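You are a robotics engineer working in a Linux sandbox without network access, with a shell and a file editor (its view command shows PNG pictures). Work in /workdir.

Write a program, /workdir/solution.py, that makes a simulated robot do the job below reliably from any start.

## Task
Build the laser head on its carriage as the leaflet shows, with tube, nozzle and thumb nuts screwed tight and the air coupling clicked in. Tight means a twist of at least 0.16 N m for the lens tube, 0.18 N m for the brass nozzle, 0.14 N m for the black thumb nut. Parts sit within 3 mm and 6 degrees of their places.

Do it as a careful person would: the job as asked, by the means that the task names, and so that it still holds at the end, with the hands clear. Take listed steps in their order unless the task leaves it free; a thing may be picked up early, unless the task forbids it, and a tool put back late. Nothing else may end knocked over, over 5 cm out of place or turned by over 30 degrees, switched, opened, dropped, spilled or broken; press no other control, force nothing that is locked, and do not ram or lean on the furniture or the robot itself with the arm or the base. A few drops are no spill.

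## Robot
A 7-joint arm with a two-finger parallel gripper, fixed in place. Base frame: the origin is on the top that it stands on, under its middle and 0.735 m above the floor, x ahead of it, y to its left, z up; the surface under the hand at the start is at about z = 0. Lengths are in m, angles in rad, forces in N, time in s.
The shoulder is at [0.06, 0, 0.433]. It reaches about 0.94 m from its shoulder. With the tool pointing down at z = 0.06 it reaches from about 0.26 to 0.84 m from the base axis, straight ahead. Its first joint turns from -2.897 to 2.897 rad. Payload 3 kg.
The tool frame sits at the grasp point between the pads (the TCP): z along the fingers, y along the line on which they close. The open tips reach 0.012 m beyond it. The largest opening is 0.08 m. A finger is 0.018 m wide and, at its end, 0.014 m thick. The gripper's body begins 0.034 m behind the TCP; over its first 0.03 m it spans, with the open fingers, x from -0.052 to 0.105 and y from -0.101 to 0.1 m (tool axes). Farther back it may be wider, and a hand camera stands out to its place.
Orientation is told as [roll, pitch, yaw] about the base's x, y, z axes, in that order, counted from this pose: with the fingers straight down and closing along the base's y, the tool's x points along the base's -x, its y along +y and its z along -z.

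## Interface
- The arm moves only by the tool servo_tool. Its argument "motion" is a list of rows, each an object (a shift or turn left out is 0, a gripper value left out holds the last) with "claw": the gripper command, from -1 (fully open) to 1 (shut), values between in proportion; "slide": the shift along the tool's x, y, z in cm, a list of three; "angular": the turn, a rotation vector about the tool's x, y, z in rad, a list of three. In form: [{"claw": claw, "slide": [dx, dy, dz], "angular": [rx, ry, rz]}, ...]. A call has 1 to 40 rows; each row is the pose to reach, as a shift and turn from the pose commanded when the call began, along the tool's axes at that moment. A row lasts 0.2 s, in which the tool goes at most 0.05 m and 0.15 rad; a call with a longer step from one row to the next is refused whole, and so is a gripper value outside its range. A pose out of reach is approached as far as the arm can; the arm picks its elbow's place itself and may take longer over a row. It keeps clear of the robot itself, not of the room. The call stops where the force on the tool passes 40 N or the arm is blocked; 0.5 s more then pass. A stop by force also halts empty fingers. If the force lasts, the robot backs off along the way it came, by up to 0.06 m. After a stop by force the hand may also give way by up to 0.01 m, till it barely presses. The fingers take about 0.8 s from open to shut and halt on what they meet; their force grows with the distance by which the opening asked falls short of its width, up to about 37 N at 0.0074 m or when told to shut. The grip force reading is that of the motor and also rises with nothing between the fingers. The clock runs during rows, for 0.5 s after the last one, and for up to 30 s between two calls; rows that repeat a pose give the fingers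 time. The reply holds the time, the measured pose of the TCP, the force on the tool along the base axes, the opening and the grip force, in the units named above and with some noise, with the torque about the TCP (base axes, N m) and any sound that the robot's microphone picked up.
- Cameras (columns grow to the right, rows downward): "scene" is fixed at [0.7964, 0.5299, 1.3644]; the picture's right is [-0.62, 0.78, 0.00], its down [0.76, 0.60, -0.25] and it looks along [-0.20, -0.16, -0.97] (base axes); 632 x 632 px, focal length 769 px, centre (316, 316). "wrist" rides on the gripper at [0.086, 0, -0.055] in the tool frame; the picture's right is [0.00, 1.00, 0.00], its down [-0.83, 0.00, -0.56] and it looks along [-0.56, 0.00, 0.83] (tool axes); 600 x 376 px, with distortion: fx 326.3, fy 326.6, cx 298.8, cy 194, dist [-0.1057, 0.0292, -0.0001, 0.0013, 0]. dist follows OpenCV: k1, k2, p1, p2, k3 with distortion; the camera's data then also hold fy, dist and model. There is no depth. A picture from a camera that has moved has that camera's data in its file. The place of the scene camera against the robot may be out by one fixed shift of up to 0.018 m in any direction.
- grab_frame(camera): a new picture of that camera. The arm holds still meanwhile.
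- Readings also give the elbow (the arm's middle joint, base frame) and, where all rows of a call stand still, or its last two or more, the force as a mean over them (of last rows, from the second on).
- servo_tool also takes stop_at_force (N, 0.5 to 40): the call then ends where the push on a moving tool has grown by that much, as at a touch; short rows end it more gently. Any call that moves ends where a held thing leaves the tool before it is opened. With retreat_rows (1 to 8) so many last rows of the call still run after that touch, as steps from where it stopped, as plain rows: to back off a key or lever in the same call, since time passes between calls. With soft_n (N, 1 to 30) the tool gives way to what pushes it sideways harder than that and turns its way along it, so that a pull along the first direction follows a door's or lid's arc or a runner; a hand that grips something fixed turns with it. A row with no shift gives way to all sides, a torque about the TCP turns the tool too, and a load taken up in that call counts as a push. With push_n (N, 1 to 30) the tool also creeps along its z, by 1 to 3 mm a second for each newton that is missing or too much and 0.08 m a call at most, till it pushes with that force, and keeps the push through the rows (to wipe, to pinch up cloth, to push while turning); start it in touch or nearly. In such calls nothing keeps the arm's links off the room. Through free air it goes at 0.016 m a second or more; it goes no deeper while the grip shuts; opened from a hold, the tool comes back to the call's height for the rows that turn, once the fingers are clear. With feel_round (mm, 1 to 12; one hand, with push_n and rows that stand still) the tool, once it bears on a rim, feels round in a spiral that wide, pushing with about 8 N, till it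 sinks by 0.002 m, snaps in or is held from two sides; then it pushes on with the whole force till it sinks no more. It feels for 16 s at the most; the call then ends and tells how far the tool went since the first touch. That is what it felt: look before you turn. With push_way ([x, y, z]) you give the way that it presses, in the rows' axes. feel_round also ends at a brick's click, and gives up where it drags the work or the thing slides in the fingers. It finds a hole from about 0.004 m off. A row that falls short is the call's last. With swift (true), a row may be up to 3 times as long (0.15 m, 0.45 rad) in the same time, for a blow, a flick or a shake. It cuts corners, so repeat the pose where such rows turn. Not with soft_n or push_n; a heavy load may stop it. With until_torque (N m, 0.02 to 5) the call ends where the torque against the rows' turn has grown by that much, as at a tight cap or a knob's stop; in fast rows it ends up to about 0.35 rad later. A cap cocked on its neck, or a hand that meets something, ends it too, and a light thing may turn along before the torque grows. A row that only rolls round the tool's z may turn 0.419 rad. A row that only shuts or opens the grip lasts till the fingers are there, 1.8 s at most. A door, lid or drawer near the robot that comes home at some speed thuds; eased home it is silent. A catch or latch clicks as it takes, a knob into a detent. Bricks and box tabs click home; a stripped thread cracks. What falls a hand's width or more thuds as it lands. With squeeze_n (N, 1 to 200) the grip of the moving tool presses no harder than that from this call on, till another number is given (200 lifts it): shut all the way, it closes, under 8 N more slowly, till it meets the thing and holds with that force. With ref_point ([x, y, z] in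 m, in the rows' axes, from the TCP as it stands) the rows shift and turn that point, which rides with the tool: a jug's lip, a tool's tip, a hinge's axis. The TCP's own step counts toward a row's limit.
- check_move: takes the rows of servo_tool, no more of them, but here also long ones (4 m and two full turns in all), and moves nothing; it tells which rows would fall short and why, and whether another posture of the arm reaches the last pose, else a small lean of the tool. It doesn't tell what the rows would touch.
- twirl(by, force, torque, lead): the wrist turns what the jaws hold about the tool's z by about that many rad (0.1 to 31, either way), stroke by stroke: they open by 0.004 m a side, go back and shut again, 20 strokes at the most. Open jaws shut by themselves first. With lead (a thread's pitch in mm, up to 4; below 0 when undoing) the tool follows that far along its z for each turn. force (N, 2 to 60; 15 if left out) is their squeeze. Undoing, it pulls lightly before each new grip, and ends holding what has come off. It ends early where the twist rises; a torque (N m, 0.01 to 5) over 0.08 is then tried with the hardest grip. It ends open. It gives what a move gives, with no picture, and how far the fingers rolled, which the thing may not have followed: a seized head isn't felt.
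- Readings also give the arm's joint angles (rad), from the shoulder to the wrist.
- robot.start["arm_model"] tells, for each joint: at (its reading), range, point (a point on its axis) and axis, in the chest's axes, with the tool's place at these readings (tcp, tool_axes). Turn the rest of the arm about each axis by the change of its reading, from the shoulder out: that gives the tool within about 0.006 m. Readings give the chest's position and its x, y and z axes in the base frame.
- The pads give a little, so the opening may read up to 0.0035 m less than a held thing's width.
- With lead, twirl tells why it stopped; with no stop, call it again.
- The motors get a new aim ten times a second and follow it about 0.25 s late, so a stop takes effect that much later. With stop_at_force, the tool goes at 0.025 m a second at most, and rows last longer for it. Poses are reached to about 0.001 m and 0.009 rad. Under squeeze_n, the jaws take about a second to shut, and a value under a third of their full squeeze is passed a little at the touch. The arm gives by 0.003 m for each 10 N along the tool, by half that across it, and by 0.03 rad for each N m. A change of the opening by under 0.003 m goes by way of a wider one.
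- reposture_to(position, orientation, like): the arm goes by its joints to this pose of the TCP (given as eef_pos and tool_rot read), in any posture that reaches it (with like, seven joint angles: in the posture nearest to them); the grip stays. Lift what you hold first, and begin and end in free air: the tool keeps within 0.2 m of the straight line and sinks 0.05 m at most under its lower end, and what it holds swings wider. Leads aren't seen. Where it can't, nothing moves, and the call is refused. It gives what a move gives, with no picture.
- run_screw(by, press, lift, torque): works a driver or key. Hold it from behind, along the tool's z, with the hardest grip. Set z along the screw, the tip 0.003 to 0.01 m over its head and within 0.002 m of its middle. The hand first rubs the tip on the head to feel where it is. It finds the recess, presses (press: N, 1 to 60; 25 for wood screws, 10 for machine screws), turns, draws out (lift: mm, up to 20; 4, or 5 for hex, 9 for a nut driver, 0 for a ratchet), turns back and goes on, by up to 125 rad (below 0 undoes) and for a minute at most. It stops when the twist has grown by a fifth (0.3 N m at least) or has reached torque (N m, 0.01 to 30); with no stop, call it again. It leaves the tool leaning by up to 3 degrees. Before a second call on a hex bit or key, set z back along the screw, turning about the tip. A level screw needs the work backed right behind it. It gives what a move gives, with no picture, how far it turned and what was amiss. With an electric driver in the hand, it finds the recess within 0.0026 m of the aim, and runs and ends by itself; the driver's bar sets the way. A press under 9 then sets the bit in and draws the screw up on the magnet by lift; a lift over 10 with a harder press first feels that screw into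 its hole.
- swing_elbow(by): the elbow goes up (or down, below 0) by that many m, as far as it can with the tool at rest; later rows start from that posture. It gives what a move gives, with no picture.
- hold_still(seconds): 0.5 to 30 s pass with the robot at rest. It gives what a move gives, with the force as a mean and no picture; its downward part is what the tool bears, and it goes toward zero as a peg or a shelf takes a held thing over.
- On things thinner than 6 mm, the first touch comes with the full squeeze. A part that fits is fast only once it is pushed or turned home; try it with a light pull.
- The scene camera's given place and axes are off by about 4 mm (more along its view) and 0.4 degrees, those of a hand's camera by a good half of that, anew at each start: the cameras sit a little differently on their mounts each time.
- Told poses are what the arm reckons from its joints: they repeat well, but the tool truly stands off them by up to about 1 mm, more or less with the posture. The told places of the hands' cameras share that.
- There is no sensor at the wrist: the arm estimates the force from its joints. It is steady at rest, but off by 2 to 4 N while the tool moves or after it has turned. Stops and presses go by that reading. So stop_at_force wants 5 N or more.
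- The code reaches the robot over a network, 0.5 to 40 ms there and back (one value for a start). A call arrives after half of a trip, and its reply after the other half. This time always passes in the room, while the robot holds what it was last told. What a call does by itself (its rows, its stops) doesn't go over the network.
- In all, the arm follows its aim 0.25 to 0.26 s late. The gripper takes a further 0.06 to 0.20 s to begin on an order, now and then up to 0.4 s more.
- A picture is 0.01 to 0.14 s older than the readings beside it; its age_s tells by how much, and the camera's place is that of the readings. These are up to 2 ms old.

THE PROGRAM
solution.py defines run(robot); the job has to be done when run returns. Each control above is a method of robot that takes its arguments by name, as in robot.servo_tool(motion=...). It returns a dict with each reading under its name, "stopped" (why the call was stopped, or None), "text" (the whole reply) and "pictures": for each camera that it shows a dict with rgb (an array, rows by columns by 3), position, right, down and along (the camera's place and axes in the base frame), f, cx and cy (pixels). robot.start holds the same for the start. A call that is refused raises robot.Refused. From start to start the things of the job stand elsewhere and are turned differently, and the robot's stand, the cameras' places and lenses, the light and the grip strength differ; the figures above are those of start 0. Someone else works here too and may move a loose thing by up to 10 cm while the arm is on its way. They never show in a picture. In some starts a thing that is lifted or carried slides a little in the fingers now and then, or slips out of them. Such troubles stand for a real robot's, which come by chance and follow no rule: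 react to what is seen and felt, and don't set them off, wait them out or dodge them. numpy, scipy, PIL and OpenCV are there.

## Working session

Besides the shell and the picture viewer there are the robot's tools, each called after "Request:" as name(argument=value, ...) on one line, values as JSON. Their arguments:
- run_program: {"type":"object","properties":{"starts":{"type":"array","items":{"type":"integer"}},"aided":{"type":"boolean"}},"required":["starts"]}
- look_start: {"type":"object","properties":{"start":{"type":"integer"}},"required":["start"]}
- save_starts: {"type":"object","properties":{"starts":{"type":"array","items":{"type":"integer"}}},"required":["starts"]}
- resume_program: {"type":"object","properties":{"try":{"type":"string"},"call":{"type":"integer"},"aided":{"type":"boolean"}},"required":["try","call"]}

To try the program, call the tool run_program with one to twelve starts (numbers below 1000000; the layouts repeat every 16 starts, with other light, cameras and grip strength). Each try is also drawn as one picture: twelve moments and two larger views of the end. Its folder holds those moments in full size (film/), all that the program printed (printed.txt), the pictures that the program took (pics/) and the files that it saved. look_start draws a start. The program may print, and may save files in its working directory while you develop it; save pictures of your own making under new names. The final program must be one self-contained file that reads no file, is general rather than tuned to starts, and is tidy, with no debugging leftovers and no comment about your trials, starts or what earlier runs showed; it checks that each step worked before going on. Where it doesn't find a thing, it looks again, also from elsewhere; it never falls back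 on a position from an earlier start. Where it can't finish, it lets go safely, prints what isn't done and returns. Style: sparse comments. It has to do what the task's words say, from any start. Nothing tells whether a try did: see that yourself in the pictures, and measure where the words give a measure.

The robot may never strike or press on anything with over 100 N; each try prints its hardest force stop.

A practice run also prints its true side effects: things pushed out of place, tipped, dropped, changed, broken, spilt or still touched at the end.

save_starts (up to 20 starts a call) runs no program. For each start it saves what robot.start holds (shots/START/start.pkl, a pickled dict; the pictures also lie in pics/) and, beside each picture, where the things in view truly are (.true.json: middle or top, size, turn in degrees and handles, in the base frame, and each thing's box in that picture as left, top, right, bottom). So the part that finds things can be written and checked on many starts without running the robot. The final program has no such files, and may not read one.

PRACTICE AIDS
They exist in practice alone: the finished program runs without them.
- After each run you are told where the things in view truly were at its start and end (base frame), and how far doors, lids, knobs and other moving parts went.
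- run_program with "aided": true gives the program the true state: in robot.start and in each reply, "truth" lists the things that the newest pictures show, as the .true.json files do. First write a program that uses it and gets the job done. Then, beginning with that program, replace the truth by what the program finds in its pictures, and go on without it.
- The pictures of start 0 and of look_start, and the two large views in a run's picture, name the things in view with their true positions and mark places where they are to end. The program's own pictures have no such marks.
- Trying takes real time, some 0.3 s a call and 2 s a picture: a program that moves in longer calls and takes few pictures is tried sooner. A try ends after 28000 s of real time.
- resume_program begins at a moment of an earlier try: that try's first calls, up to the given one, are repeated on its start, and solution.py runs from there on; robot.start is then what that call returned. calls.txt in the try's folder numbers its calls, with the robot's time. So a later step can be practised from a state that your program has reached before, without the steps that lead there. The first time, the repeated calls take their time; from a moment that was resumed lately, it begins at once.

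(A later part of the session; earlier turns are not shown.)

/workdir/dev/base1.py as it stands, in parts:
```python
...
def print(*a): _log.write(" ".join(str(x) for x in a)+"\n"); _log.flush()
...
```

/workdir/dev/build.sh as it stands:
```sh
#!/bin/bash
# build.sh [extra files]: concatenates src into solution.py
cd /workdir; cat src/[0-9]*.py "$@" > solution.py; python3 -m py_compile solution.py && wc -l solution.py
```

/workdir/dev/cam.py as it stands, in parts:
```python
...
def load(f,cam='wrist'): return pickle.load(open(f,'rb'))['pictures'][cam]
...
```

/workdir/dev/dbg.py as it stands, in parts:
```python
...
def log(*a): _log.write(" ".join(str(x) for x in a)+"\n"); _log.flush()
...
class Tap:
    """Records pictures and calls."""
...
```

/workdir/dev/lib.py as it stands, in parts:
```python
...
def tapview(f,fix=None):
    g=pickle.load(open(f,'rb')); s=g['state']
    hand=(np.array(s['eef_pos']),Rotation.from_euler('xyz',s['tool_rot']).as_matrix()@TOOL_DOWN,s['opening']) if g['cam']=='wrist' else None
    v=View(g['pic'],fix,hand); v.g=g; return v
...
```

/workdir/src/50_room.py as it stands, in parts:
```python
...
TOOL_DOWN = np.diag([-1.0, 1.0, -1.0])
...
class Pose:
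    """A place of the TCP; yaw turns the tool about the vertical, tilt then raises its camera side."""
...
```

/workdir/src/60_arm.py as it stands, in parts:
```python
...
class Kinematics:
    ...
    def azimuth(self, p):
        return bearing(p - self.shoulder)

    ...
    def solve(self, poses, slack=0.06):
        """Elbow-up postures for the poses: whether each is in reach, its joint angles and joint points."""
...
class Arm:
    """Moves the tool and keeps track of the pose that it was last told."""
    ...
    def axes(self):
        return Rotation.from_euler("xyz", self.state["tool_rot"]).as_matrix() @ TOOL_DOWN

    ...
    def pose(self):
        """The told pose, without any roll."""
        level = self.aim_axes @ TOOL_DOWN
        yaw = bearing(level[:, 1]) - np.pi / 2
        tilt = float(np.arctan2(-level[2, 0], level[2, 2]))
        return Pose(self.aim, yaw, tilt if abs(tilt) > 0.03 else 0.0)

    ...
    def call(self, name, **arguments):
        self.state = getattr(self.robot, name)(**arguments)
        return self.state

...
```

View /workdir/start0/pics/000_scene.png

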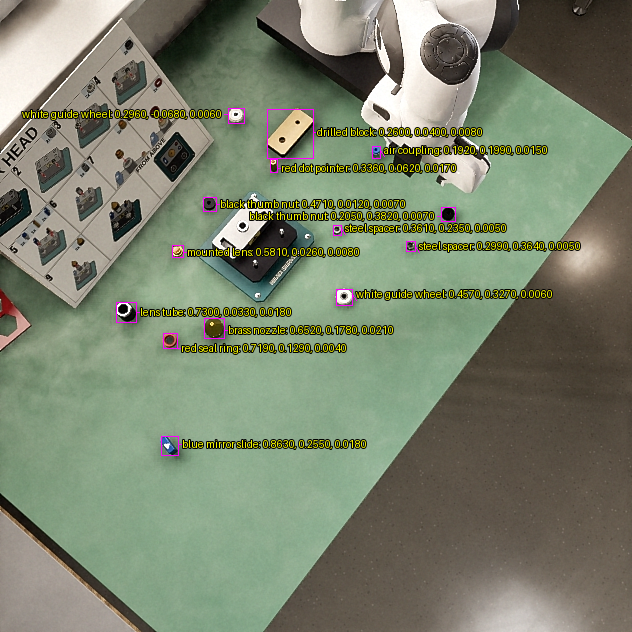

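```bash
cd /workdir && ls v | head -80; ls runs/012_start2 | head -20; tail -60 runs/012_start2/log.txt | cut -c1-260
```

```text
a.png
a1.png
a2.png
b.png
c.png
sheet0.png
sheet1.png
sheet2.png
sheet3.png
cal.pkl
calls.txt
film
film.png
g0002.pkl
g0004.pkl
g0007.pkl
g0010.pkl
g0013.pkl
g0015.pkl
g0017.pkl
g0019.pkl
g0021.pkl
g0026.pkl
g0031.pkl
g0033.pkl
g0036.pkl
g0038.pkl
g0043.pkl
g0048.pkl
STEP air coupling call 109
  grip coupling [0.3551 0.3785 0.027 ] tw -76 tilt 0.00 open 0.027
  #110 servo 15  547.5 [0.3551, 0.3783, 0.0821] [0.002, 0.0, -0.412] F [0.5, -0.6, -0.3] o 0.0268 0.0 
  #111 picture wrist air coupling
  saw 
  grip coupling [0.3551 0.3785 0.027 ] tw -112 tilt 0.00 open 0.027
  #112 servo 9  551.0 [0.3554, 0.3787, 0.0825] [0.002, -0.002, -1.039] F [0.5, -1.1, -1.5] o 0.0268 0.1 
  #113 picture wrist air coupling
  saw coupling(0.355 0.380 t1.01 v1.50)
  grip coupling [0.3552 0.3796 0.027 ] tw -112 tilt 0.00 open 0.027
  #114 servo 1  552.5 [0.3551, 0.3798, 0.0673] [0.0, -0.002, -1.039] F [2.1, -0.9, -0.6] o 0.0268 0.0 
  #115 servo 11 {'stop_at_force': 8} 555.2 [0.3547, 0.38, 0.0272] [0.002, -0.002, -1.039] F [-1.9, -0.1, 0.0] o 0.0268 0.2 
  #116 servo 1 {'squeeze_n': 30} 556.1 [0.3547, 0.3799, 0.027] [0.002, -0.002, -1.039] F [-1.9, -0.2, -0.1] o 0.0137 23.2 
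TOOK coupling [0.3552 0.3796 0.0145] [-0.4865  0.     12.5015] open 0.0137 [('coupling', [0.356, 0.379, 0.015], 0, -166.0)]
  #117 servo 15  559.7 [0.2552, 0.4315, 0.0991] [0.0, 0.003, -0.787] F [-2.4, -0.6, -1.0] o 0.0137 23.4 
  #118 picture wrist air coupling
HOLD air coupling [-0.0002  0.0004  0.    ] 0.4461939560204018
  #119 servo 5  561.3 [0.2556, 0.4319, 0.089] [0.002, -0.005, -0.787] F [-2.1, -0.9, -0.7] o 0.0137 22.2 
OFF [ -0.345    0.4373 -61.9995]
  #120 servo 5 {'stop_at_force': 6} 563.0 [0.2552, 0.4318, 0.0823] [0.002, -0.004, -0.787] F [-1.1, -0.2, -0.9] o 0.0139 23.1 ["stopped in row 5: the force on the tool changed by as much as was asked; the commanded pose now lies on the row's line, "]
DOWN True [ -0.0176   0.07   -55.301 ]
  #121 servo 10 {'push_n': 15} 565.5 [0.2551, 0.4323, 0.0756] [0.003, -0.004, -0.787] F [-3.4, -3.7, 13.7] o 0.0139 23.7 ['heard: snap']
CLICK [-0.2534  0.6346 48.6007]
  #122 servo 1  567.0 [0.255, 0.4322, 0.0756] [0.003, -0.004, -0.787] F [0.3, 0.2, 0.3] o 0.0221 0.2 
  #123 servo 2  568.0 [0.2561, 0.4319, 0.1249] [-0.007, 0.002, -0.787] F [1.3, -0.2, -0.5] o 0.0221 0.0 
  #124 picture wrist air coupling
SEAT air coupling [ 0.2555  0.3387 -0.2838] 0.7546812295913696
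STEP pointer call 124
  grip pointer [0.0842 0.2767 0.066 ] tw -22 tilt 0.20 open 0.024
  #125 servo 19  572.6 [0.0893, 0.2869, 0.118] [-0.002, 0.204, 1.096] F [0.0, 2.6, 0.4] o 0.024 0.0 
  #126 picture wrist pointer
  saw pointer(0.084 0.277 t1.04 v1.16)
  grip pointer [0.0839 0.277  0.032 ] tw 158 tilt 0.00 open 0.024
  #127 servo 24  578.9 [0.0848, 0.2783, 0.0886] [-0.004, 0.025, -2.402] F [-0.7, 3.6, -1.3] o 0.024 0.0 
  #128 servo 5  580.5 [0.0842, 0.2772, 0.0854] [-0.003, 0.004, -2.042] F [-0.8, 3.8, 1.1] o 0.024 0.0 
  #129 picture wrist pointer
  saw pointer(0.084 0.278 t1.10 v1.50)
  grip pointer [0.0844 0.2778 0.032 ] tw 158 tilt 0.00 open 0.024
  #130 servo 1  582.5 [0.0841, 0.2772, 0.0715] [-0.002, 0.004, -2.044] F [-0.4, 3.0, 1.9] o 0.024 0.0 
  #131 servo 10 {'stop_at_force': 8} 585.0 [0.0842, 0.2779, 0.0308] [-0.002, -0.005, -2.044] F [-0.4, 0.1, -1.5] o 0.024 0.1 
  #132 servo 1 {'squeeze_n': 30} 586.2 [0.0842, 0.2779, 0.0309] [-0.002, -0.005, -2.044] F [-0.5, -0.1, -1.2] o 0.0112 23.6 
TOOK pointer [0.0844 0.2778 0.017 ] [ 0.0528  0.     13.8993] open 0.0112 [('pointer', [0.084, 0.277, 0.017], 1, -129.0)]
  #133 servo 21  591.0 [0.2743, 0.4123, 0.1013] [-0.004, -0.006, 3.052] F [-0.7, -0.2, -1.3] o 0.0112 22.6 
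  #134 picture wrist pointer
HOLD pointer [-0.0011 -0.0005  0.    ] 0.300511505966093
  #135 servo 2  591.9 [0.2739, 0.4132, 0.092] [0.0, -0.007, 3.051] F [0.0, -0.6, -0.8] o 0.0112 23.8 
OFF [ -0.7839  -0.2824 -61.0967]
  #136 servo 7 {'stop_at_force': 6} 593.0 [0.2741, 0.4126, 0.0904] [0.004, 0.002, 3.051] F [0.3, 0.8, 0.4] o 0.0112 23.3 ["stopped in row 3: the force on the tool changed by as much as was asked; the commanded pose now lies on the row's line, "]
DOWN True [  0.2943   0.6586 -59.4988]
  #137 servo 1  594.1 [0.2742, 0.4126, 0.0903] [0.004, 0.002, 3.051] F [0.1, 0.7, -0.2] o 0.0192 0.0 
  #138 servo 2  595.0 [0.2738, 0.4113, 0.1257] [-0.007, -0.004, 3.052] F [-0.2, 1.3, -0.6] o 0.0192 0.1 ['out of reach, approached as far as the arm can: row 2 (row 2: joint 5, 6 at its end (1 is at the shoulder); short by 0.0']
  #139 picture wrist pointer
SEAT pointer [ 0.0413  0.37   -1.0885] 0.5815766825534329
STEP mirror slide call 139
  grip slide [0.3235 0.7284 0.033 ] tw 119 tilt 0.00 open 0.024
  #140 servo 12  596.4 [0.275, 0.4168, 0.1244] [-0.016, 0.002, 3.053] F [-0.2, 0.5, -0.6] o 0.0241 0.1 ['out of reach, approached as far as the arm can: row 1 (row 1: joint 5, 6 at its end (1 is at the shoulder); short by 0.0']
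  #141 servo 12  597.1 [0.276, 0.4213, 0.1219] [-0.019, 0.012, 3.061] F [-0.2, 0.2, -1.3] o 0.0241 0.1 ['out of reach, approached as far as the arm can: row 1 (row 1: joint 5, 6 at its end (1 is at the shoulder); short by 0.0']
  ! travel Trouble a pose was out of reach
  ! install Trouble a pose was out of reach
END cpu 43.448831639
```

```bash
cd /workdir && python3 -c "
import pickle,numpy as np
np.set_printoptions(precision=3,suppress=True)
s=pickle.load(open('shots/2/start.pkl','rb'))
m=s['arm_model']
for k,v in m.items(): print(k,np.array(v))
print(s['text'])
"; ls runs/012_start2 | grep -v pkl; sed -n 120,142p runs/012_start2/calls.txt | cut -c1-250; grep -n "out of reach" runs/012_start2/log.txt | cut -c1-100;  grep -c . runs/012_start2/printed.txt
```

```text
at [ 0.735  0.04   0.002  2.338 -0.001  0.764  0.737]
range [[-2.862  2.862]
 [-1.728  1.728]
 [-2.862  2.862]
 [ 0.105  3.037]
 [-2.862  2.862]
 [-0.576  3.124]
 [-3.648  2.077]]
point [[ 0.06   0.     0.   ]
 [ 0.06   0.     0.   ]
 [ 0.069  0.008  0.316]
 [ 0.13   0.064  0.312]
 [ 0.371  0.282  0.092]
 [ 0.371  0.282  0.092]
 [ 0.436  0.342 -0.015]]
axis [[ 0.     0.     1.   ]
 [-0.671  0.742  0.   ]
 [ 0.029  0.027  0.999]
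 [-0.672  0.74   0.   ]
 [ 0.512  0.465 -0.722]
 [-0.673  0.74  -0.001]
 [ 0.    -0.001 -1.   ]]
slides [False False False False False False False]
tcp [ 0.436  0.342 -0.115]
tool_axes [[-1.    -0.002 -0.   ]
 [-0.002  1.    -0.001]
 [ 0.    -0.001 -1.   ]]
time: 0.0
eef_pos: [0.4361, 0.3419, 0.3181]
tool_rot: [0.0, 0.0, 0.002]
force: [0.0, 0.0, 0.0]
ft_torque: [0.0, 0.0, 0.0]
opening: 0.08
grasp_force: 0.0
joint angles: [0.735, 0.04, 0.002, 2.339, -0.002, 0.764, 0.737]
elbow: [0.13, 0.064, 0.746]
chest position: [0.0001, 0.0001, 0.433]
chest axes: [[1.0, 0.0004, 0.0], [-0.0004, 1.0, 0.0], [0.0, 0.0, 1.0]]
calls.txt
film
film.png
log.txt
pics
printed.txt
solution.py
120 563.0 s servo_tool
121 565.5 s servo_tool
122 567.0 s servo_tool
123 568.0 s servo_tool
124 568.0 s grab_frame
125 572.6 s servo_tool
126 572.6 s grab_frame
127 578.9 s servo_tool
128 580.5 s servo_tool
129 580.5 s grab_frame
130 582.5 s servo_tool
131 585.0 s servo_tool
132 586.2 s servo_tool
133 591.0 s servo_tool
134 591.0 s grab_frame
135 591.9 s servo_tool
136 593.0 s servo_tool
137 594.1 s servo_tool
138 595.0 s servo_tool
139 595.1 s grab_frame
140 596.4 s servo_tool
141 597.1 s servo_tool
6:  #6 swing 0 {'by': 0.2} 12.7 [0.3295, 0.5087, 0.1546] [0.0, -0.002, 2.707] F [-1.3, 2.6, 0.3] o 0
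9:  #9 swing 0 {'by': 0.2} 18.1 [0.3404, 0.4775, 0.1544] [-0.002, 0.002, -2.005] F [0.2, 3.0, 0.5] o
16:  #12 swing 0 {'by': 0.2} 32.7 [-0.044, 0.5559, 0.2203] [-0.004, 0.302, -1.382] F [-0.1, 4.0, 2.0
56:  #35 swing 0 {'by': 0.2} 85.6 [0.2561, 0.3246, 0.1427] [0.0, 0.298, 1.811] F [-0.3, -0.5, -0.7] 
232:  #138 servo 2  595.0 [0.2738, 0.4113, 0.1257] [-0.007, -0.004, 3.052] F [-0.2, 1.3, -0.6] o 0.0
237:  #140 servo 12  596.4 [0.275, 0.4168, 0.1244] [-0.016, 0.002, 3.053] F [-0.2, 0.5, -0.6] o 0.02
238:  #141 servo 12  597.1 [0.276, 0.4213, 0.1219] [-0.019, 0.012, 3.061] F [-0.2, 0.2, -1.3] o 0.02
239:  ! travel Trouble a pose was out of reach
240:  ! install Trouble a pose was out of reach
29
```

```bash
cd /workdir && cat > dev/t10.py <<'EOF'
from lib import *
for d in ('runs/012_start2','runs/012_start5','runs/012_start6'):
    print(d)
    for f in sorted(glob.glob('/workdir/'+d+'/g*.pkl')):
        g=pickle.load(open(f,'rb')); s=g['state']
        print(f[-9:-4],np.round(s['eef_pos'],3),np.round(s['tool_rot'],2),np.round(s['joint angles'],2),np.round(s['elbow'],2))
    break
EOF
cd dev && python3 t10.py
```

```text
runs/012_start2
g0002 [0.202 0.452 0.188] [ 0.   -0.   -0.42] [ 1.09  0.26  0.16  2.48 -0.11  0.4   1.77] [0.12 0.15 0.72]
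g0004 [0.214 0.466 0.154] [-0.    0.    1.14] [ 0.81  0.43  0.38  2.39 -0.43  0.39  0.42] [0.18 0.17 0.69]
g0007 [0.33  0.509 0.155] [ 0.   -0.    2.71] [ 0.7   0.58  0.36  2.09 -0.39  0.53 -1.36] [0.22 0.18 0.65]
g0010 [0.34  0.478 0.154] [-0.  0. -2.] [ 0.63  0.54  0.37  2.18 -0.41  0.49 -2.96] [0.23 0.16 0.66]
g0013 [-0.044  0.556  0.22 ] [-0.    0.3  -1.38] [ 1.38  0.36  0.31  2.35 -0.46  0.17 -2.8 ] [0.07 0.19 0.7 ]
g0015 [0.458 0.744 0.219] [-0.    0.3  -2.06] [ 0.99  1.13  0.16  0.93 -0.18  0.8  -3.07] [0.22 0.28 0.49]
g0017 [0.353 0.163 0.218] [-0.01  0.55  2.8 ] [ 0.6  -0.13 -0.09  2.91 -1.63  0.41 -0.74] [0.1  0.02 0.76]
g0019 [0.032 0.341 0.203] [ 0.    0.   -1.69] [ 1.58 -0.06  0.08  2.9   0.    0.3  -2.94] [0.05 0.06 0.75]
g0021 [0.154 0.368 0.069] [ 0.    0.   -2.11] [ 1.33  0.53  0.01  2.67  0.11 -0.06 -2.95] [0.11 0.22 0.66]
g0026 [0.281 0.522 0.092] [-0.   -0.   -2.18] [ 1.23  0.68 -0.05  2.09  0.1   0.38 -3.01] [0.15 0.25 0.63]
g0031 [0.28  0.522 0.122] [-0.    0.   -2.19] [ 1.22  0.6  -0.04  2.13  0.07  0.41 -2.97] [0.15 0.23 0.65]
g0033 [0.275 0.308 0.068] [0.   0.   1.79] [ 1.23  0.56 -0.06  2.57  1.08  0.04 -1.69] [0.14 0.22 0.66]
g0036 [0.256 0.325 0.143] [0.   0.3  1.81] [ 1.18  0.28 -0.11  2.61 -0.36  0.51 -0.41] [0.13 0.15 0.71]
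g0038 [0.271 0.22  0.069] [0.   0.   0.97] [ 0.74  0.51  0.13  2.86  0.27 -0.23 -0.39] [0.22 0.16 0.67]
g0043 [0.228 0.47  0.091] [-0.    0.    1.31] [ 1.3   0.58 -0.05  2.33  0.12  0.24 -0.17] [0.13 0.23 0.65]
g0048 [0.227 0.469 0.123] [-0.    0.    1.31] [ 1.31  0.49 -0.06  2.36  0.1   0.3  -0.15] [0.12 0.21 0.67]
g0050 [0.311 0.63  0.069] [ 0.   -0.    1.31] [ 1.23  0.96 -0.04  1.59  0.07  0.59 -0.16] [0.17 0.29 0.55]
g0055 [0.28  0.523 0.093] [0.   0.   1.83] [ 1.13  0.68  0.03  2.09 -0.05  0.37 -0.62] [0.17 0.24 0.63]
g0060 [0.281 0.523 0.123] [-0.    0.    1.83] [ 1.12  0.6   0.04  2.12 -0.06  0.42 -0.61] [0.16 0.22 0.65]
g0062 [0.01  0.484 0.069] [ 0.   -0.    2.25] [ 1.57  0.63  0.06  2.34 -0.22  0.18 -0.41] [0.06 0.25 0.64]
g0067 [0.227 0.469 0.092] [-0.    0.    1.83] [ 1.18  0.57  0.03  2.34 -0.1   0.23 -0.53] [0.15 0.22 0.65]
g0072 [0.226 0.469 0.123] [0.   0.   1.83] [ 1.16  0.48  0.05  2.37 -0.1   0.3  -0.53] [0.14 0.2  0.67]
g0074 [0.208 0.384 0.07 ] [ 0.    0.   -2.77] [ 0.94  0.57  0.1   2.52 -0.8   0.08 -1.68] [0.19 0.2  0.65]
g0079 [0.281 0.523 0.093] [ 0.   -0.    3.05] [ 0.85  0.71  0.28  2.07 -0.46  0.42 -1.56] [0.22 0.22 0.62]
g0086 [0.281 0.521 0.124] [ 0.    0.   -0.58] [ 1.34  0.6  -0.15  2.12  0.21  0.42  1.6 ] [0.13 0.24 0.65]
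g0088 [0.261 0.146 0.069] [-0.    0.2  -0.16] [ 0.22  0.5   0.42  2.92  0.59 -0.11  0.18] [0.26 0.08 0.68]
g0097 [0.15  0.345 0.074] [-0.   -0.    0.63] [ 1.34  0.5   0.06  2.73  0.37 -0.09  0.4 ] [0.11 0.22 0.67]
g0102 [0.226 0.469 0.093] [ 0.    0.   -0.08] [ 1.54  0.6  -0.24  2.31  0.51  0.28  0.94] [0.09 0.24 0.65]
g0109 [0.228 0.468 0.124] [ 0.   -0.03  1.06] [ 1.08  0.48  0.12  2.38 -0.23  0.25  0.34] [0.16 0.2  0.68]
g0111 [0.355 0.378 0.082] [ 0.    0.   -0.41] [ 1.04  0.58 -0.09  2.38  0.26  0.19  1.12] [0.19 0.21 0.65]
g0113 [0.355 0.379 0.082] [ 0.   -0.   -1.04] [ 1.18  0.6  -0.18  2.36  0.49  0.22  1.58] [0.17 0.22 0.65]
g0118 [0.255 0.432 0.099] [ 0.    0.   -0.79] [ 1.38  0.53 -0.16  2.41  0.4   0.22  1.63] [0.12 0.22 0.66]
g0124 [0.256 0.432 0.125] [-0.01  0.   -0.79] [ 1.42  0.46 -0.22  2.43  0.37  0.29  1.66] [0.11 0.21 0.68]
g0126 [0.089 0.287 0.118] [-0.   0.2  1.1] [ 1.1   0.25  0.29  2.89 -0.07  0.2   0.36] [0.11 0.15 0.72]
g0129 [0.084 0.277 0.085] [-0.    0.   -2.04] [ 1.44  0.52 -0.12  2.53 -2.54 -0.11 -0.36] [0.1  0.22 0.67]
g0134 [0.274 0.412 0.101] [-0.   -0.01  3.05] [ 1.23  0.81 -0.21  1.82 -2.83 -0.55  0.91] [0.17 0.26 0.59]
g0139 [0.274 0.411 0.126] [-0.01 -0.    3.05] [ 1.24  0.74 -0.22  1.84 -2.86 -0.58  0.93] [0.17 0.25 0.61]
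```

```bash
cd /workdir && cat > dev/t11.py <<'EOF'
from lib import *
import re
ims=[]
for d in ('runs/012_start5','runs/012_start6'):
    L=open('/workdir/'+d+'/log.txt').read().split('\n')
    for i,l in enumerate(L):
        if l.startswith('HOLD'):
            n=int(re.search(r'#(\d+)',L[i-1]).group(1))
            v=tapview(f'/workdir/{d}/g{n:04d}.pkl')
            im=v.rgb[60:330,190:410].copy(); cv2.putText(im,l[5:18],(2,12),0,0.4,(255,255,0),1); ims.append(im)
rows=[np.hstack(ims[i:i+7]+[ims[0]*0]*(7-len(ims[i:i+7]))) for i in range(0,len(ims),7)]
cv2.imwrite('/workdir/v/a.png',np.vstack(rows)[...,::-1])
EOF
cd dev && python3 t11.py; grep -h HOLD ../runs/012_start[56]/log.txt
```

```text
HOLD left spacer [-0.0005  0.0003 -0.    ] 0.41649360989415357
HOLD right spacer [ 0.     -0.0001  0.    ] 0.4282735652008721
HOLD left wheel [0.0004 0.0002 0.    ] 0.7264479613581368
HOLD right wheel [0.0009 0.     0.    ] 0.7219215697841719
HOLD left thumb nut [ 0.001  -0.0001  0.    ] 0.27355450987815855
HOLD right thumb nut [ 0.0006 -0.0003 -0.    ] 0.36666666269302367
HOLD air coupling [ 0.0006 -0.0002  0.    ] 0.4652850483813561
HOLD pointer [ 0.0002 -0.0005  0.    ] 0.3431372490583681
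HOLD mirror slide [ 0.0002 -0.     -0.    ] 0.3771818747077513
HOLD lens tube [-0.0012 -0.0008  0.    ] 0.45148220268033795
HOLD lens [ 0.0003 -0.0005  0.    ] 0.4533520340919494
HOLD seal ring [-0.0003 -0.0003 -0.    ] 0.5860025472030407
HOLD nozzle [ 0.0012 -0.0003 -0.    ] 0.20970199257135388
HOLD left spacer [-0.0003 -0.0003  0.    ] 0.5316091868384131
HOLD right spacer [-0.0004 -0.0004  0.    ] 0.5240954612863474
HOLD left wheel [-0.0007 -0.001  -0.    ] 0.7395935029937669
HOLD right wheel [ 0.    -0.001 -0.   ] 0.7822155694548899
HOLD left thumb nut [ 0.0012 -0.0005 -0.    ] 0.4198881983757019
HOLD right thumb nut [-0.002   0.0003 -0.    ] 0.25448548793792725
HOLD air coupling [-0.001   0.0009 -0.    ] 0.4555461131702593
HOLD pointer [-0.0011  0.0009  0.    ] 0.4280955286002627
HOLD mirror slide [-0.0001  0.0002 -0.    ] 0.6387731310018558
HOLD lens tube [-0.0003  0.0001  0.    ] 0.5488454692420505
HOLD lens [-0.0006 -0.0009 -0.    ] 0.48636138283958036
HOLD seal ring [-0.0006 -0.0013 -0.    ] 0.5635246084850342
HOLD nozzle [-0.0007 -0.001  -0.    ] 0.3366340394131839
```

View /workdir/v/a.png

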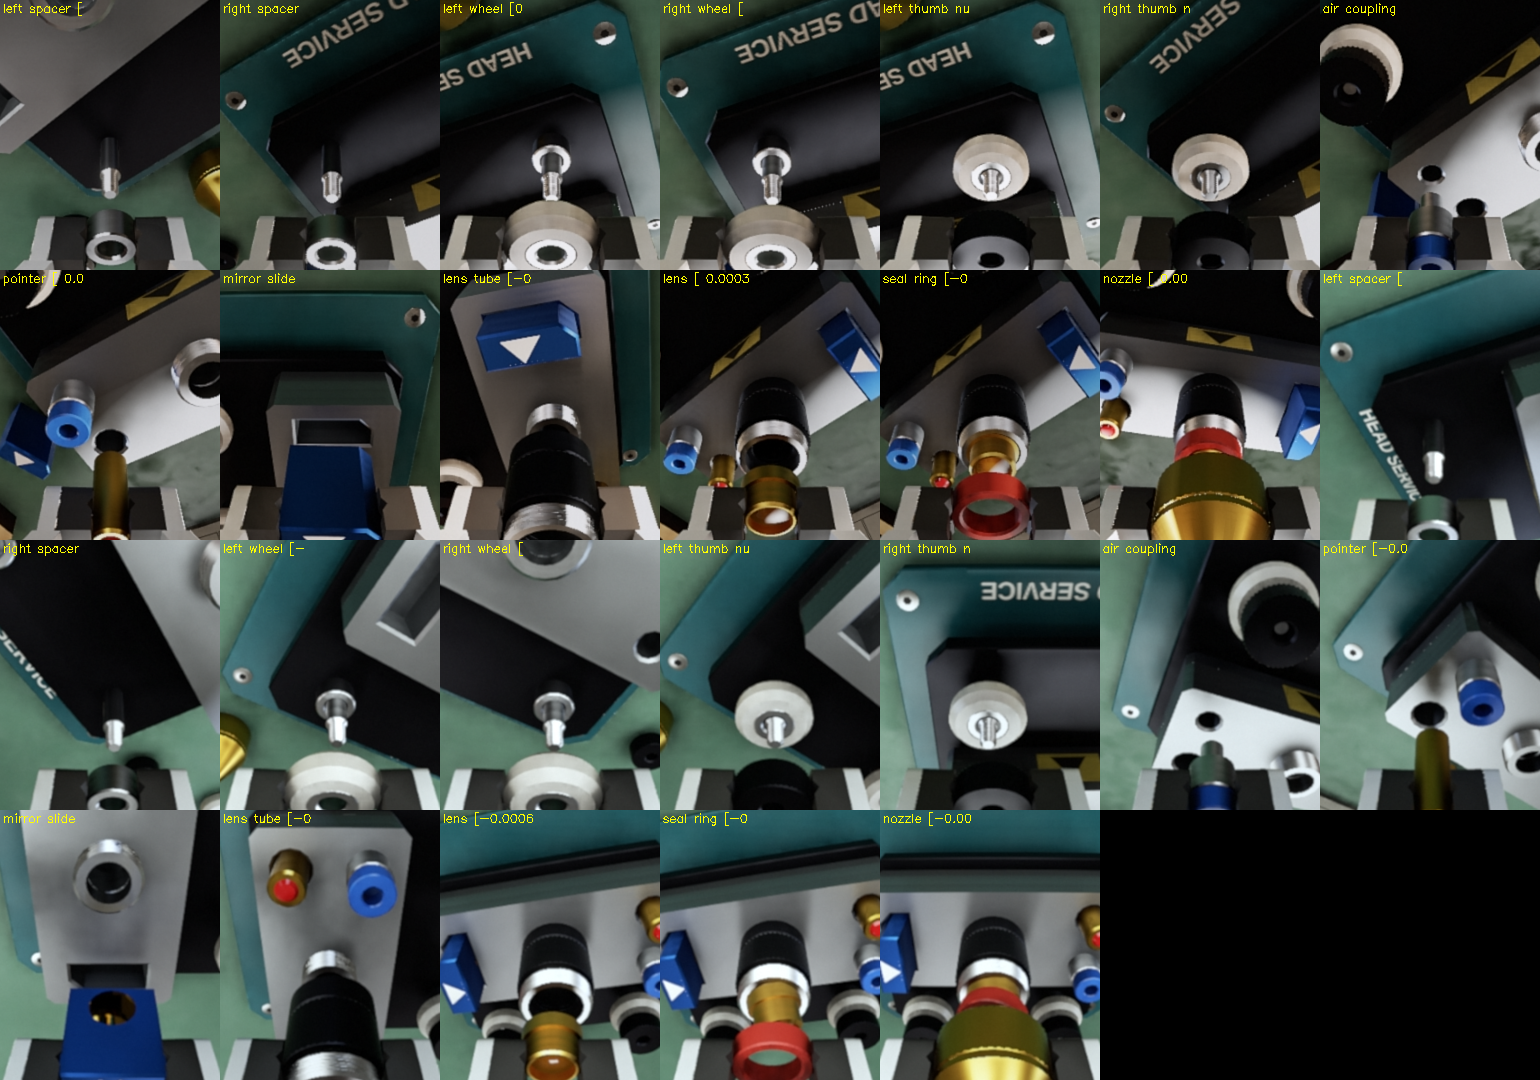

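```bash
cd /workdir && cat > dev/exp.py <<'EOF'
def run(robot):
    t=Tap(robot); arm=Arm(t); kin=arm.kin
    def go(p,tw,tilt=0):
        p=np.array(p); pose=Pose(p,kin.azimuth(p)+tw,tilt)
        ok,q,_=kin.solve([pose]); log('GO',p,tw,tilt,ok,q[0],'from',arm.state['joint angles'])
        try:
            r=arm.call('reposture_to',position=p.tolist(),orientation=Rotation.from_matrix(pose.axes@TOOL_DOWN).as_euler('xyz').tolist(),like=q[0].tolist())
            log(r['joint angles'],(arm.tcp-p)*1000,Rotation.from_matrix(arm.axes@pose.axes.T).as_rotvec())
        except robot.Refused as e: log('refused',e)
    go((0.3,0.1,0.2),0.0)
    go((0.75,0.3,0.2),3.0)
    go((0.2,0.25,0.2),-1.5)
    go((0.2,0.25,0.13),2.8,0.4)
    go((0.2,0.25,0.13),1.5,0.5)
    go((0.1,0.6,0.2),-1.5)
    go((0.6,0.0,0.25),-1.5)
EOF
dev/build.sh dev/dbg.py dev/exp.py
```

```text
1615 solution.py
```

Request:
run_program(starts=[2])

```text
start 2: the program ran to its end; ended at 26 s after 7 calls; force stops 2, the hardest at 40 N; side effects: spare head leaflet is still touched; picture: runs/014_start2/film.png
truly, at the start (base frame, m): blue mirror slide middle [0.324, 0.727, 0.018], turned 98.0 degrees; red dot pointer middle [0.085, 0.277, 0.017], turned -129.0 degrees; mounted lens middle [0.245, 0.61, 0.008], turned 8.0 degrees; red seal ring middle [0.517, 0.553, 0.004], turned 92.0 degrees; steel spacer middle [0.154, 0.368, 0.005], turned 147.0 degrees; white guide wheel middle [0.012, 0.485, 0.006], turned 87.0 degrees; steel spacer middle [0.275, 0.307, 0.005], turned -71.0 degrees; white guide wheel middle [0.312, 0.629, 0.006], turned 158.0 degrees; air coupling middle [0.356, 0.379, 0.015], turned -166.0 degrees; lens tube middle [0.36, 0.667, 0.018], turned 142.0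 degrees; brass nozzle middle [0.373, 0.57, 0.021], turned 154.0 degrees; black thumb nut middle [0.209, 0.383, 0.007], turned -91.0 degrees; black thumb nut middle [0.251, 0.146, 0.007], turned -20.0 degrees; leaflet middle [0.534, 0.342, 0.133], turned -137.0 degrees; drilled block middle [0.191, 0.248, 0.008], turned -135.0 degrees
truly, at the end (base frame, m): blue mirror slide middle [0.324, 0.727, 0.018], turned 98.0 degrees; red dot pointer middle [0.085, 0.277, 0.017], turned -129.0 degrees; mounted lens middle [0.245, 0.61, 0.008], turned 8.0 degrees; red seal ring middle [0.517, 0.553, 0.004], turned 92.0 degrees; steel spacer middle [0.154, 0.368, 0.005], turned 147.0 degrees; white guide wheel middle [0.012, 0.485, 0.006], turned 87.0 degrees; steel spacer middle [0.275, 0.307, 0.005], turned -71.0 degrees; white guide wheel middle [0.312, 0.629, 0.006], turned 158.0 degrees; air coupling middle [0.356, 0.379, 0.015], turned -166.0 degrees; lens tube middle [0.36, 0.667, 0.018], turned 142.0 degrees; brass nozzle middle [0.373, 0.57, 0.021], turned 154.0 degrees; black thumb nut middle [0.209, 0.383, 0.007], turned -91.0 degrees; black thumb nut middle [0.251, 0.146, 0.007], turned -20.0 degrees; leaflet middle [0.554, 0.274, 0.134], turned -135.0 degrees; drilled block middle [0.191, 0.248, 0.008], turned -135.0 degrees
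```

```bash
cd /workdir && cat runs/014_start2/log.txt | cut -c1-330
```

```text
GO [0.3 0.1 0.2] 0.0 0 [False] [ 0.394  -0.3527 -0.0001  3.1834 -0.0019  0.3109  0.0017] from [0.735, 0.04, 0.002, 2.339, -0.002, 0.764, 0.737]
  #1 repos 0 {'position': [0.3, 0.1, 0.2], 'orientation': [0.0, 0.0, 0.39449865453454525], 'like': [0.39402594325673085, -0.3527339815232089, -0.0001355339905240437, 3.1833934336894933, -0.0019194759198116209, 0.3108643341788798, 0.0017287265214954277]} 3.1 [0.2998, 0.0997, 0.1997] [0.003, 0.0, 0.391] F [-1.5, 0.6, 0.9] o 0.08 0
[-0.607, -0.806, 1.482, 3.033, 1.384, 0.826, -0.852] [-0.2 -0.3 -0.3] [ 0.0028  0.0011 -0.0035]
GO [0.75 0.3  0.2 ] 3.0 0 [ True] [ 0.4094  0.9229  0.      1.2539  0.0007  0.9649 -3.0005] from [-0.607, -0.806, 1.482, 3.033, 1.384, 0.826, -0.852]
  #2 repos 0 {'position': [0.75, 0.3, 0.2], 'orientation': [0.0, 0.0, -2.87315613025724], 'like': [0.40937222888069047, 0.9229197683633152, 9.050499317140696e-06, 1.2539222919569895, 0.0006970350661546277, 0.964860024729048, -3.0005350326746285]} 6.3 [0.6633, 0.3176, 0.2731] [-0.274, -0.316, 2.845] F [-3.2, 3.3, 4.7] o 0.08 0.0 
[0.143, 0.639, 0.305, 1.611, 0.276, 0.991, -2.566] [-86.7  17.6  73.1] [ 0.2803  0.3149 -0.6001]
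GO [0.2  0.25 0.2 ] -1.5 0 [False] [ 1.06   -0.2025 -0.      3.0805 -0.001   0.2642  1.5011] from [0.143, 0.639, 0.305, 1.611, 0.276, 0.991, -2.566]
  #3 repos 0 {'position': [0.2, 0.25, 0.2], 'orientation': [0.0, 0.0, -0.43959888684111736], 'like': [1.0600468207533262, -0.20251123937204746, -4.580653600894771e-05, 3.0804788185247145, -0.0010470224375889563, 0.26416802816040186, 1.501107591463601]} 11.9 [0.2003, 0.2499, 0.1998] [0.0, -0.001, -0.436] F [-0.8, 0.7, 0.7] o 0.08
[0.295, -0.258, 1.002, 3.033, 0.724, 0.33, 1.019] [ 0.3 -0.1 -0.2] [-0.0004 -0.0009  0.0036]
GO [0.2  0.25 0.13] 2.8 0.4 [False] [ 1.3601  0.4743 -0.0873  3.1056  0.2388 -0.7917 -2.7731] from [0.295, -0.258, 1.002, 3.033, 0.724, 0.33, 1.019]
  #4 repos 0 {'position': [0.2, 0.25, 0.13], 'orientation': [0.0, 0.3999999999999999, -2.4227841940207036], 'like': [1.3600736123986676, 0.4742607563125028, -0.0872500930088917, 3.105627809462379, 0.23876716371911538, -0.7916917228217274, -2.7730838273115705]} 16.8 [0.1996, 0.2497, 0.1298] [0.004, 0.405, -2.421] F [0.4, 2.7, 1.0
[-0.469, 0.602, 1.122, 2.918, -2.381, 0.66, -1.002] [-0.4 -0.3 -0.2] [ 0.0005 -0.0062  0.0002]
GO [0.2  0.25 0.13] 1.5 0.5 [ True] [ 1.1907  0.2065 -0.0362  2.8247 -1.2109  0.5214 -0.2217] from [-0.469, 0.602, 1.122, 2.918, -2.381, 0.66, -1.002]
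  #5 repos 0 {'position': [0.2, 0.25, 0.13], 'orientation': [0.0, 0.5, 2.560401113158883], 'like': [1.1907398225200314, 0.20653933461154522, -0.03623970049720041, 2.8247244362645048, -1.2108983333051226, 0.5214109490394161, -0.22165792355857578]} 20.1 [0.1995, 0.2501, 0.1302] [-0.005, 0.501, 2.557] F [-2.0, 2.7, 1.2] o 0.08 0.3 
[1.147, 0.206, 0.009, 2.824, -1.222, 0.531, -0.209] [-0.5  0.1  0.2] [ 0.0031 -0.0032 -0.001 ]
GO [0.1 0.6 0.2] -1.5 0 [ True] [ 1.5041  0.4964 -0.      2.025  -0.0003  0.6206  1.5005] from [1.147, 0.206, 0.009, 2.824, -1.222, 0.531, -0.209]
  #6 repos 0 {'position': [0.1, 0.6, 0.2], 'orientation': [0.0, 0.0, 0.004380408416235103], 'like': [1.5041078724880685, 0.4964433038402181, -2.1412835033121087e-05, 2.024971150568045, -0.0003410791659560641, 0.6206354928236678, 1.5004825773861872]} 23.2 [0.0998, 0.6003, 0.1995] [-0.002, 0.002, 0.005] F [-0.8, 0.5, 1.5] o 0.08 0
[1.485, 0.497, 0.017, 2.023, -0.012, 0.621, 1.506] [-0.2  0.3 -0.5] [-0.002   0.002   0.0006]
GO [0.6  0.   0.25] -1.5 0 [ True] [-0.0005  0.2526 -0.      2.2577 -0.0004  0.6317  1.5005] from [1.485, 0.497, 0.017, 2.023, -0.012, 0.621, 1.506]
  #7 repos 0 {'position': [0.6, 0.0, 0.25], 'orientation': [0.0, 0.0, -1.5002296721574733], 'like': [-0.0004896103235723357, 0.2526427460264002, -2.1774808678490462e-05, 2.25774936903409, -0.00037445357113068513, 0.6316728534747308, 1.5005139775203884]} 25.6 [0.5557, 0.2622, 0.2382] [0.014, 0.006, -0.998] F [-3.2, 2.6, 3.0] o 0.
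[0.482, 0.321, 0.005, 2.194, 0.009, 0.613, 1.477] [-44.3 262.2 -11.8] [ 0.0102 -0.0115  0.5022]
```

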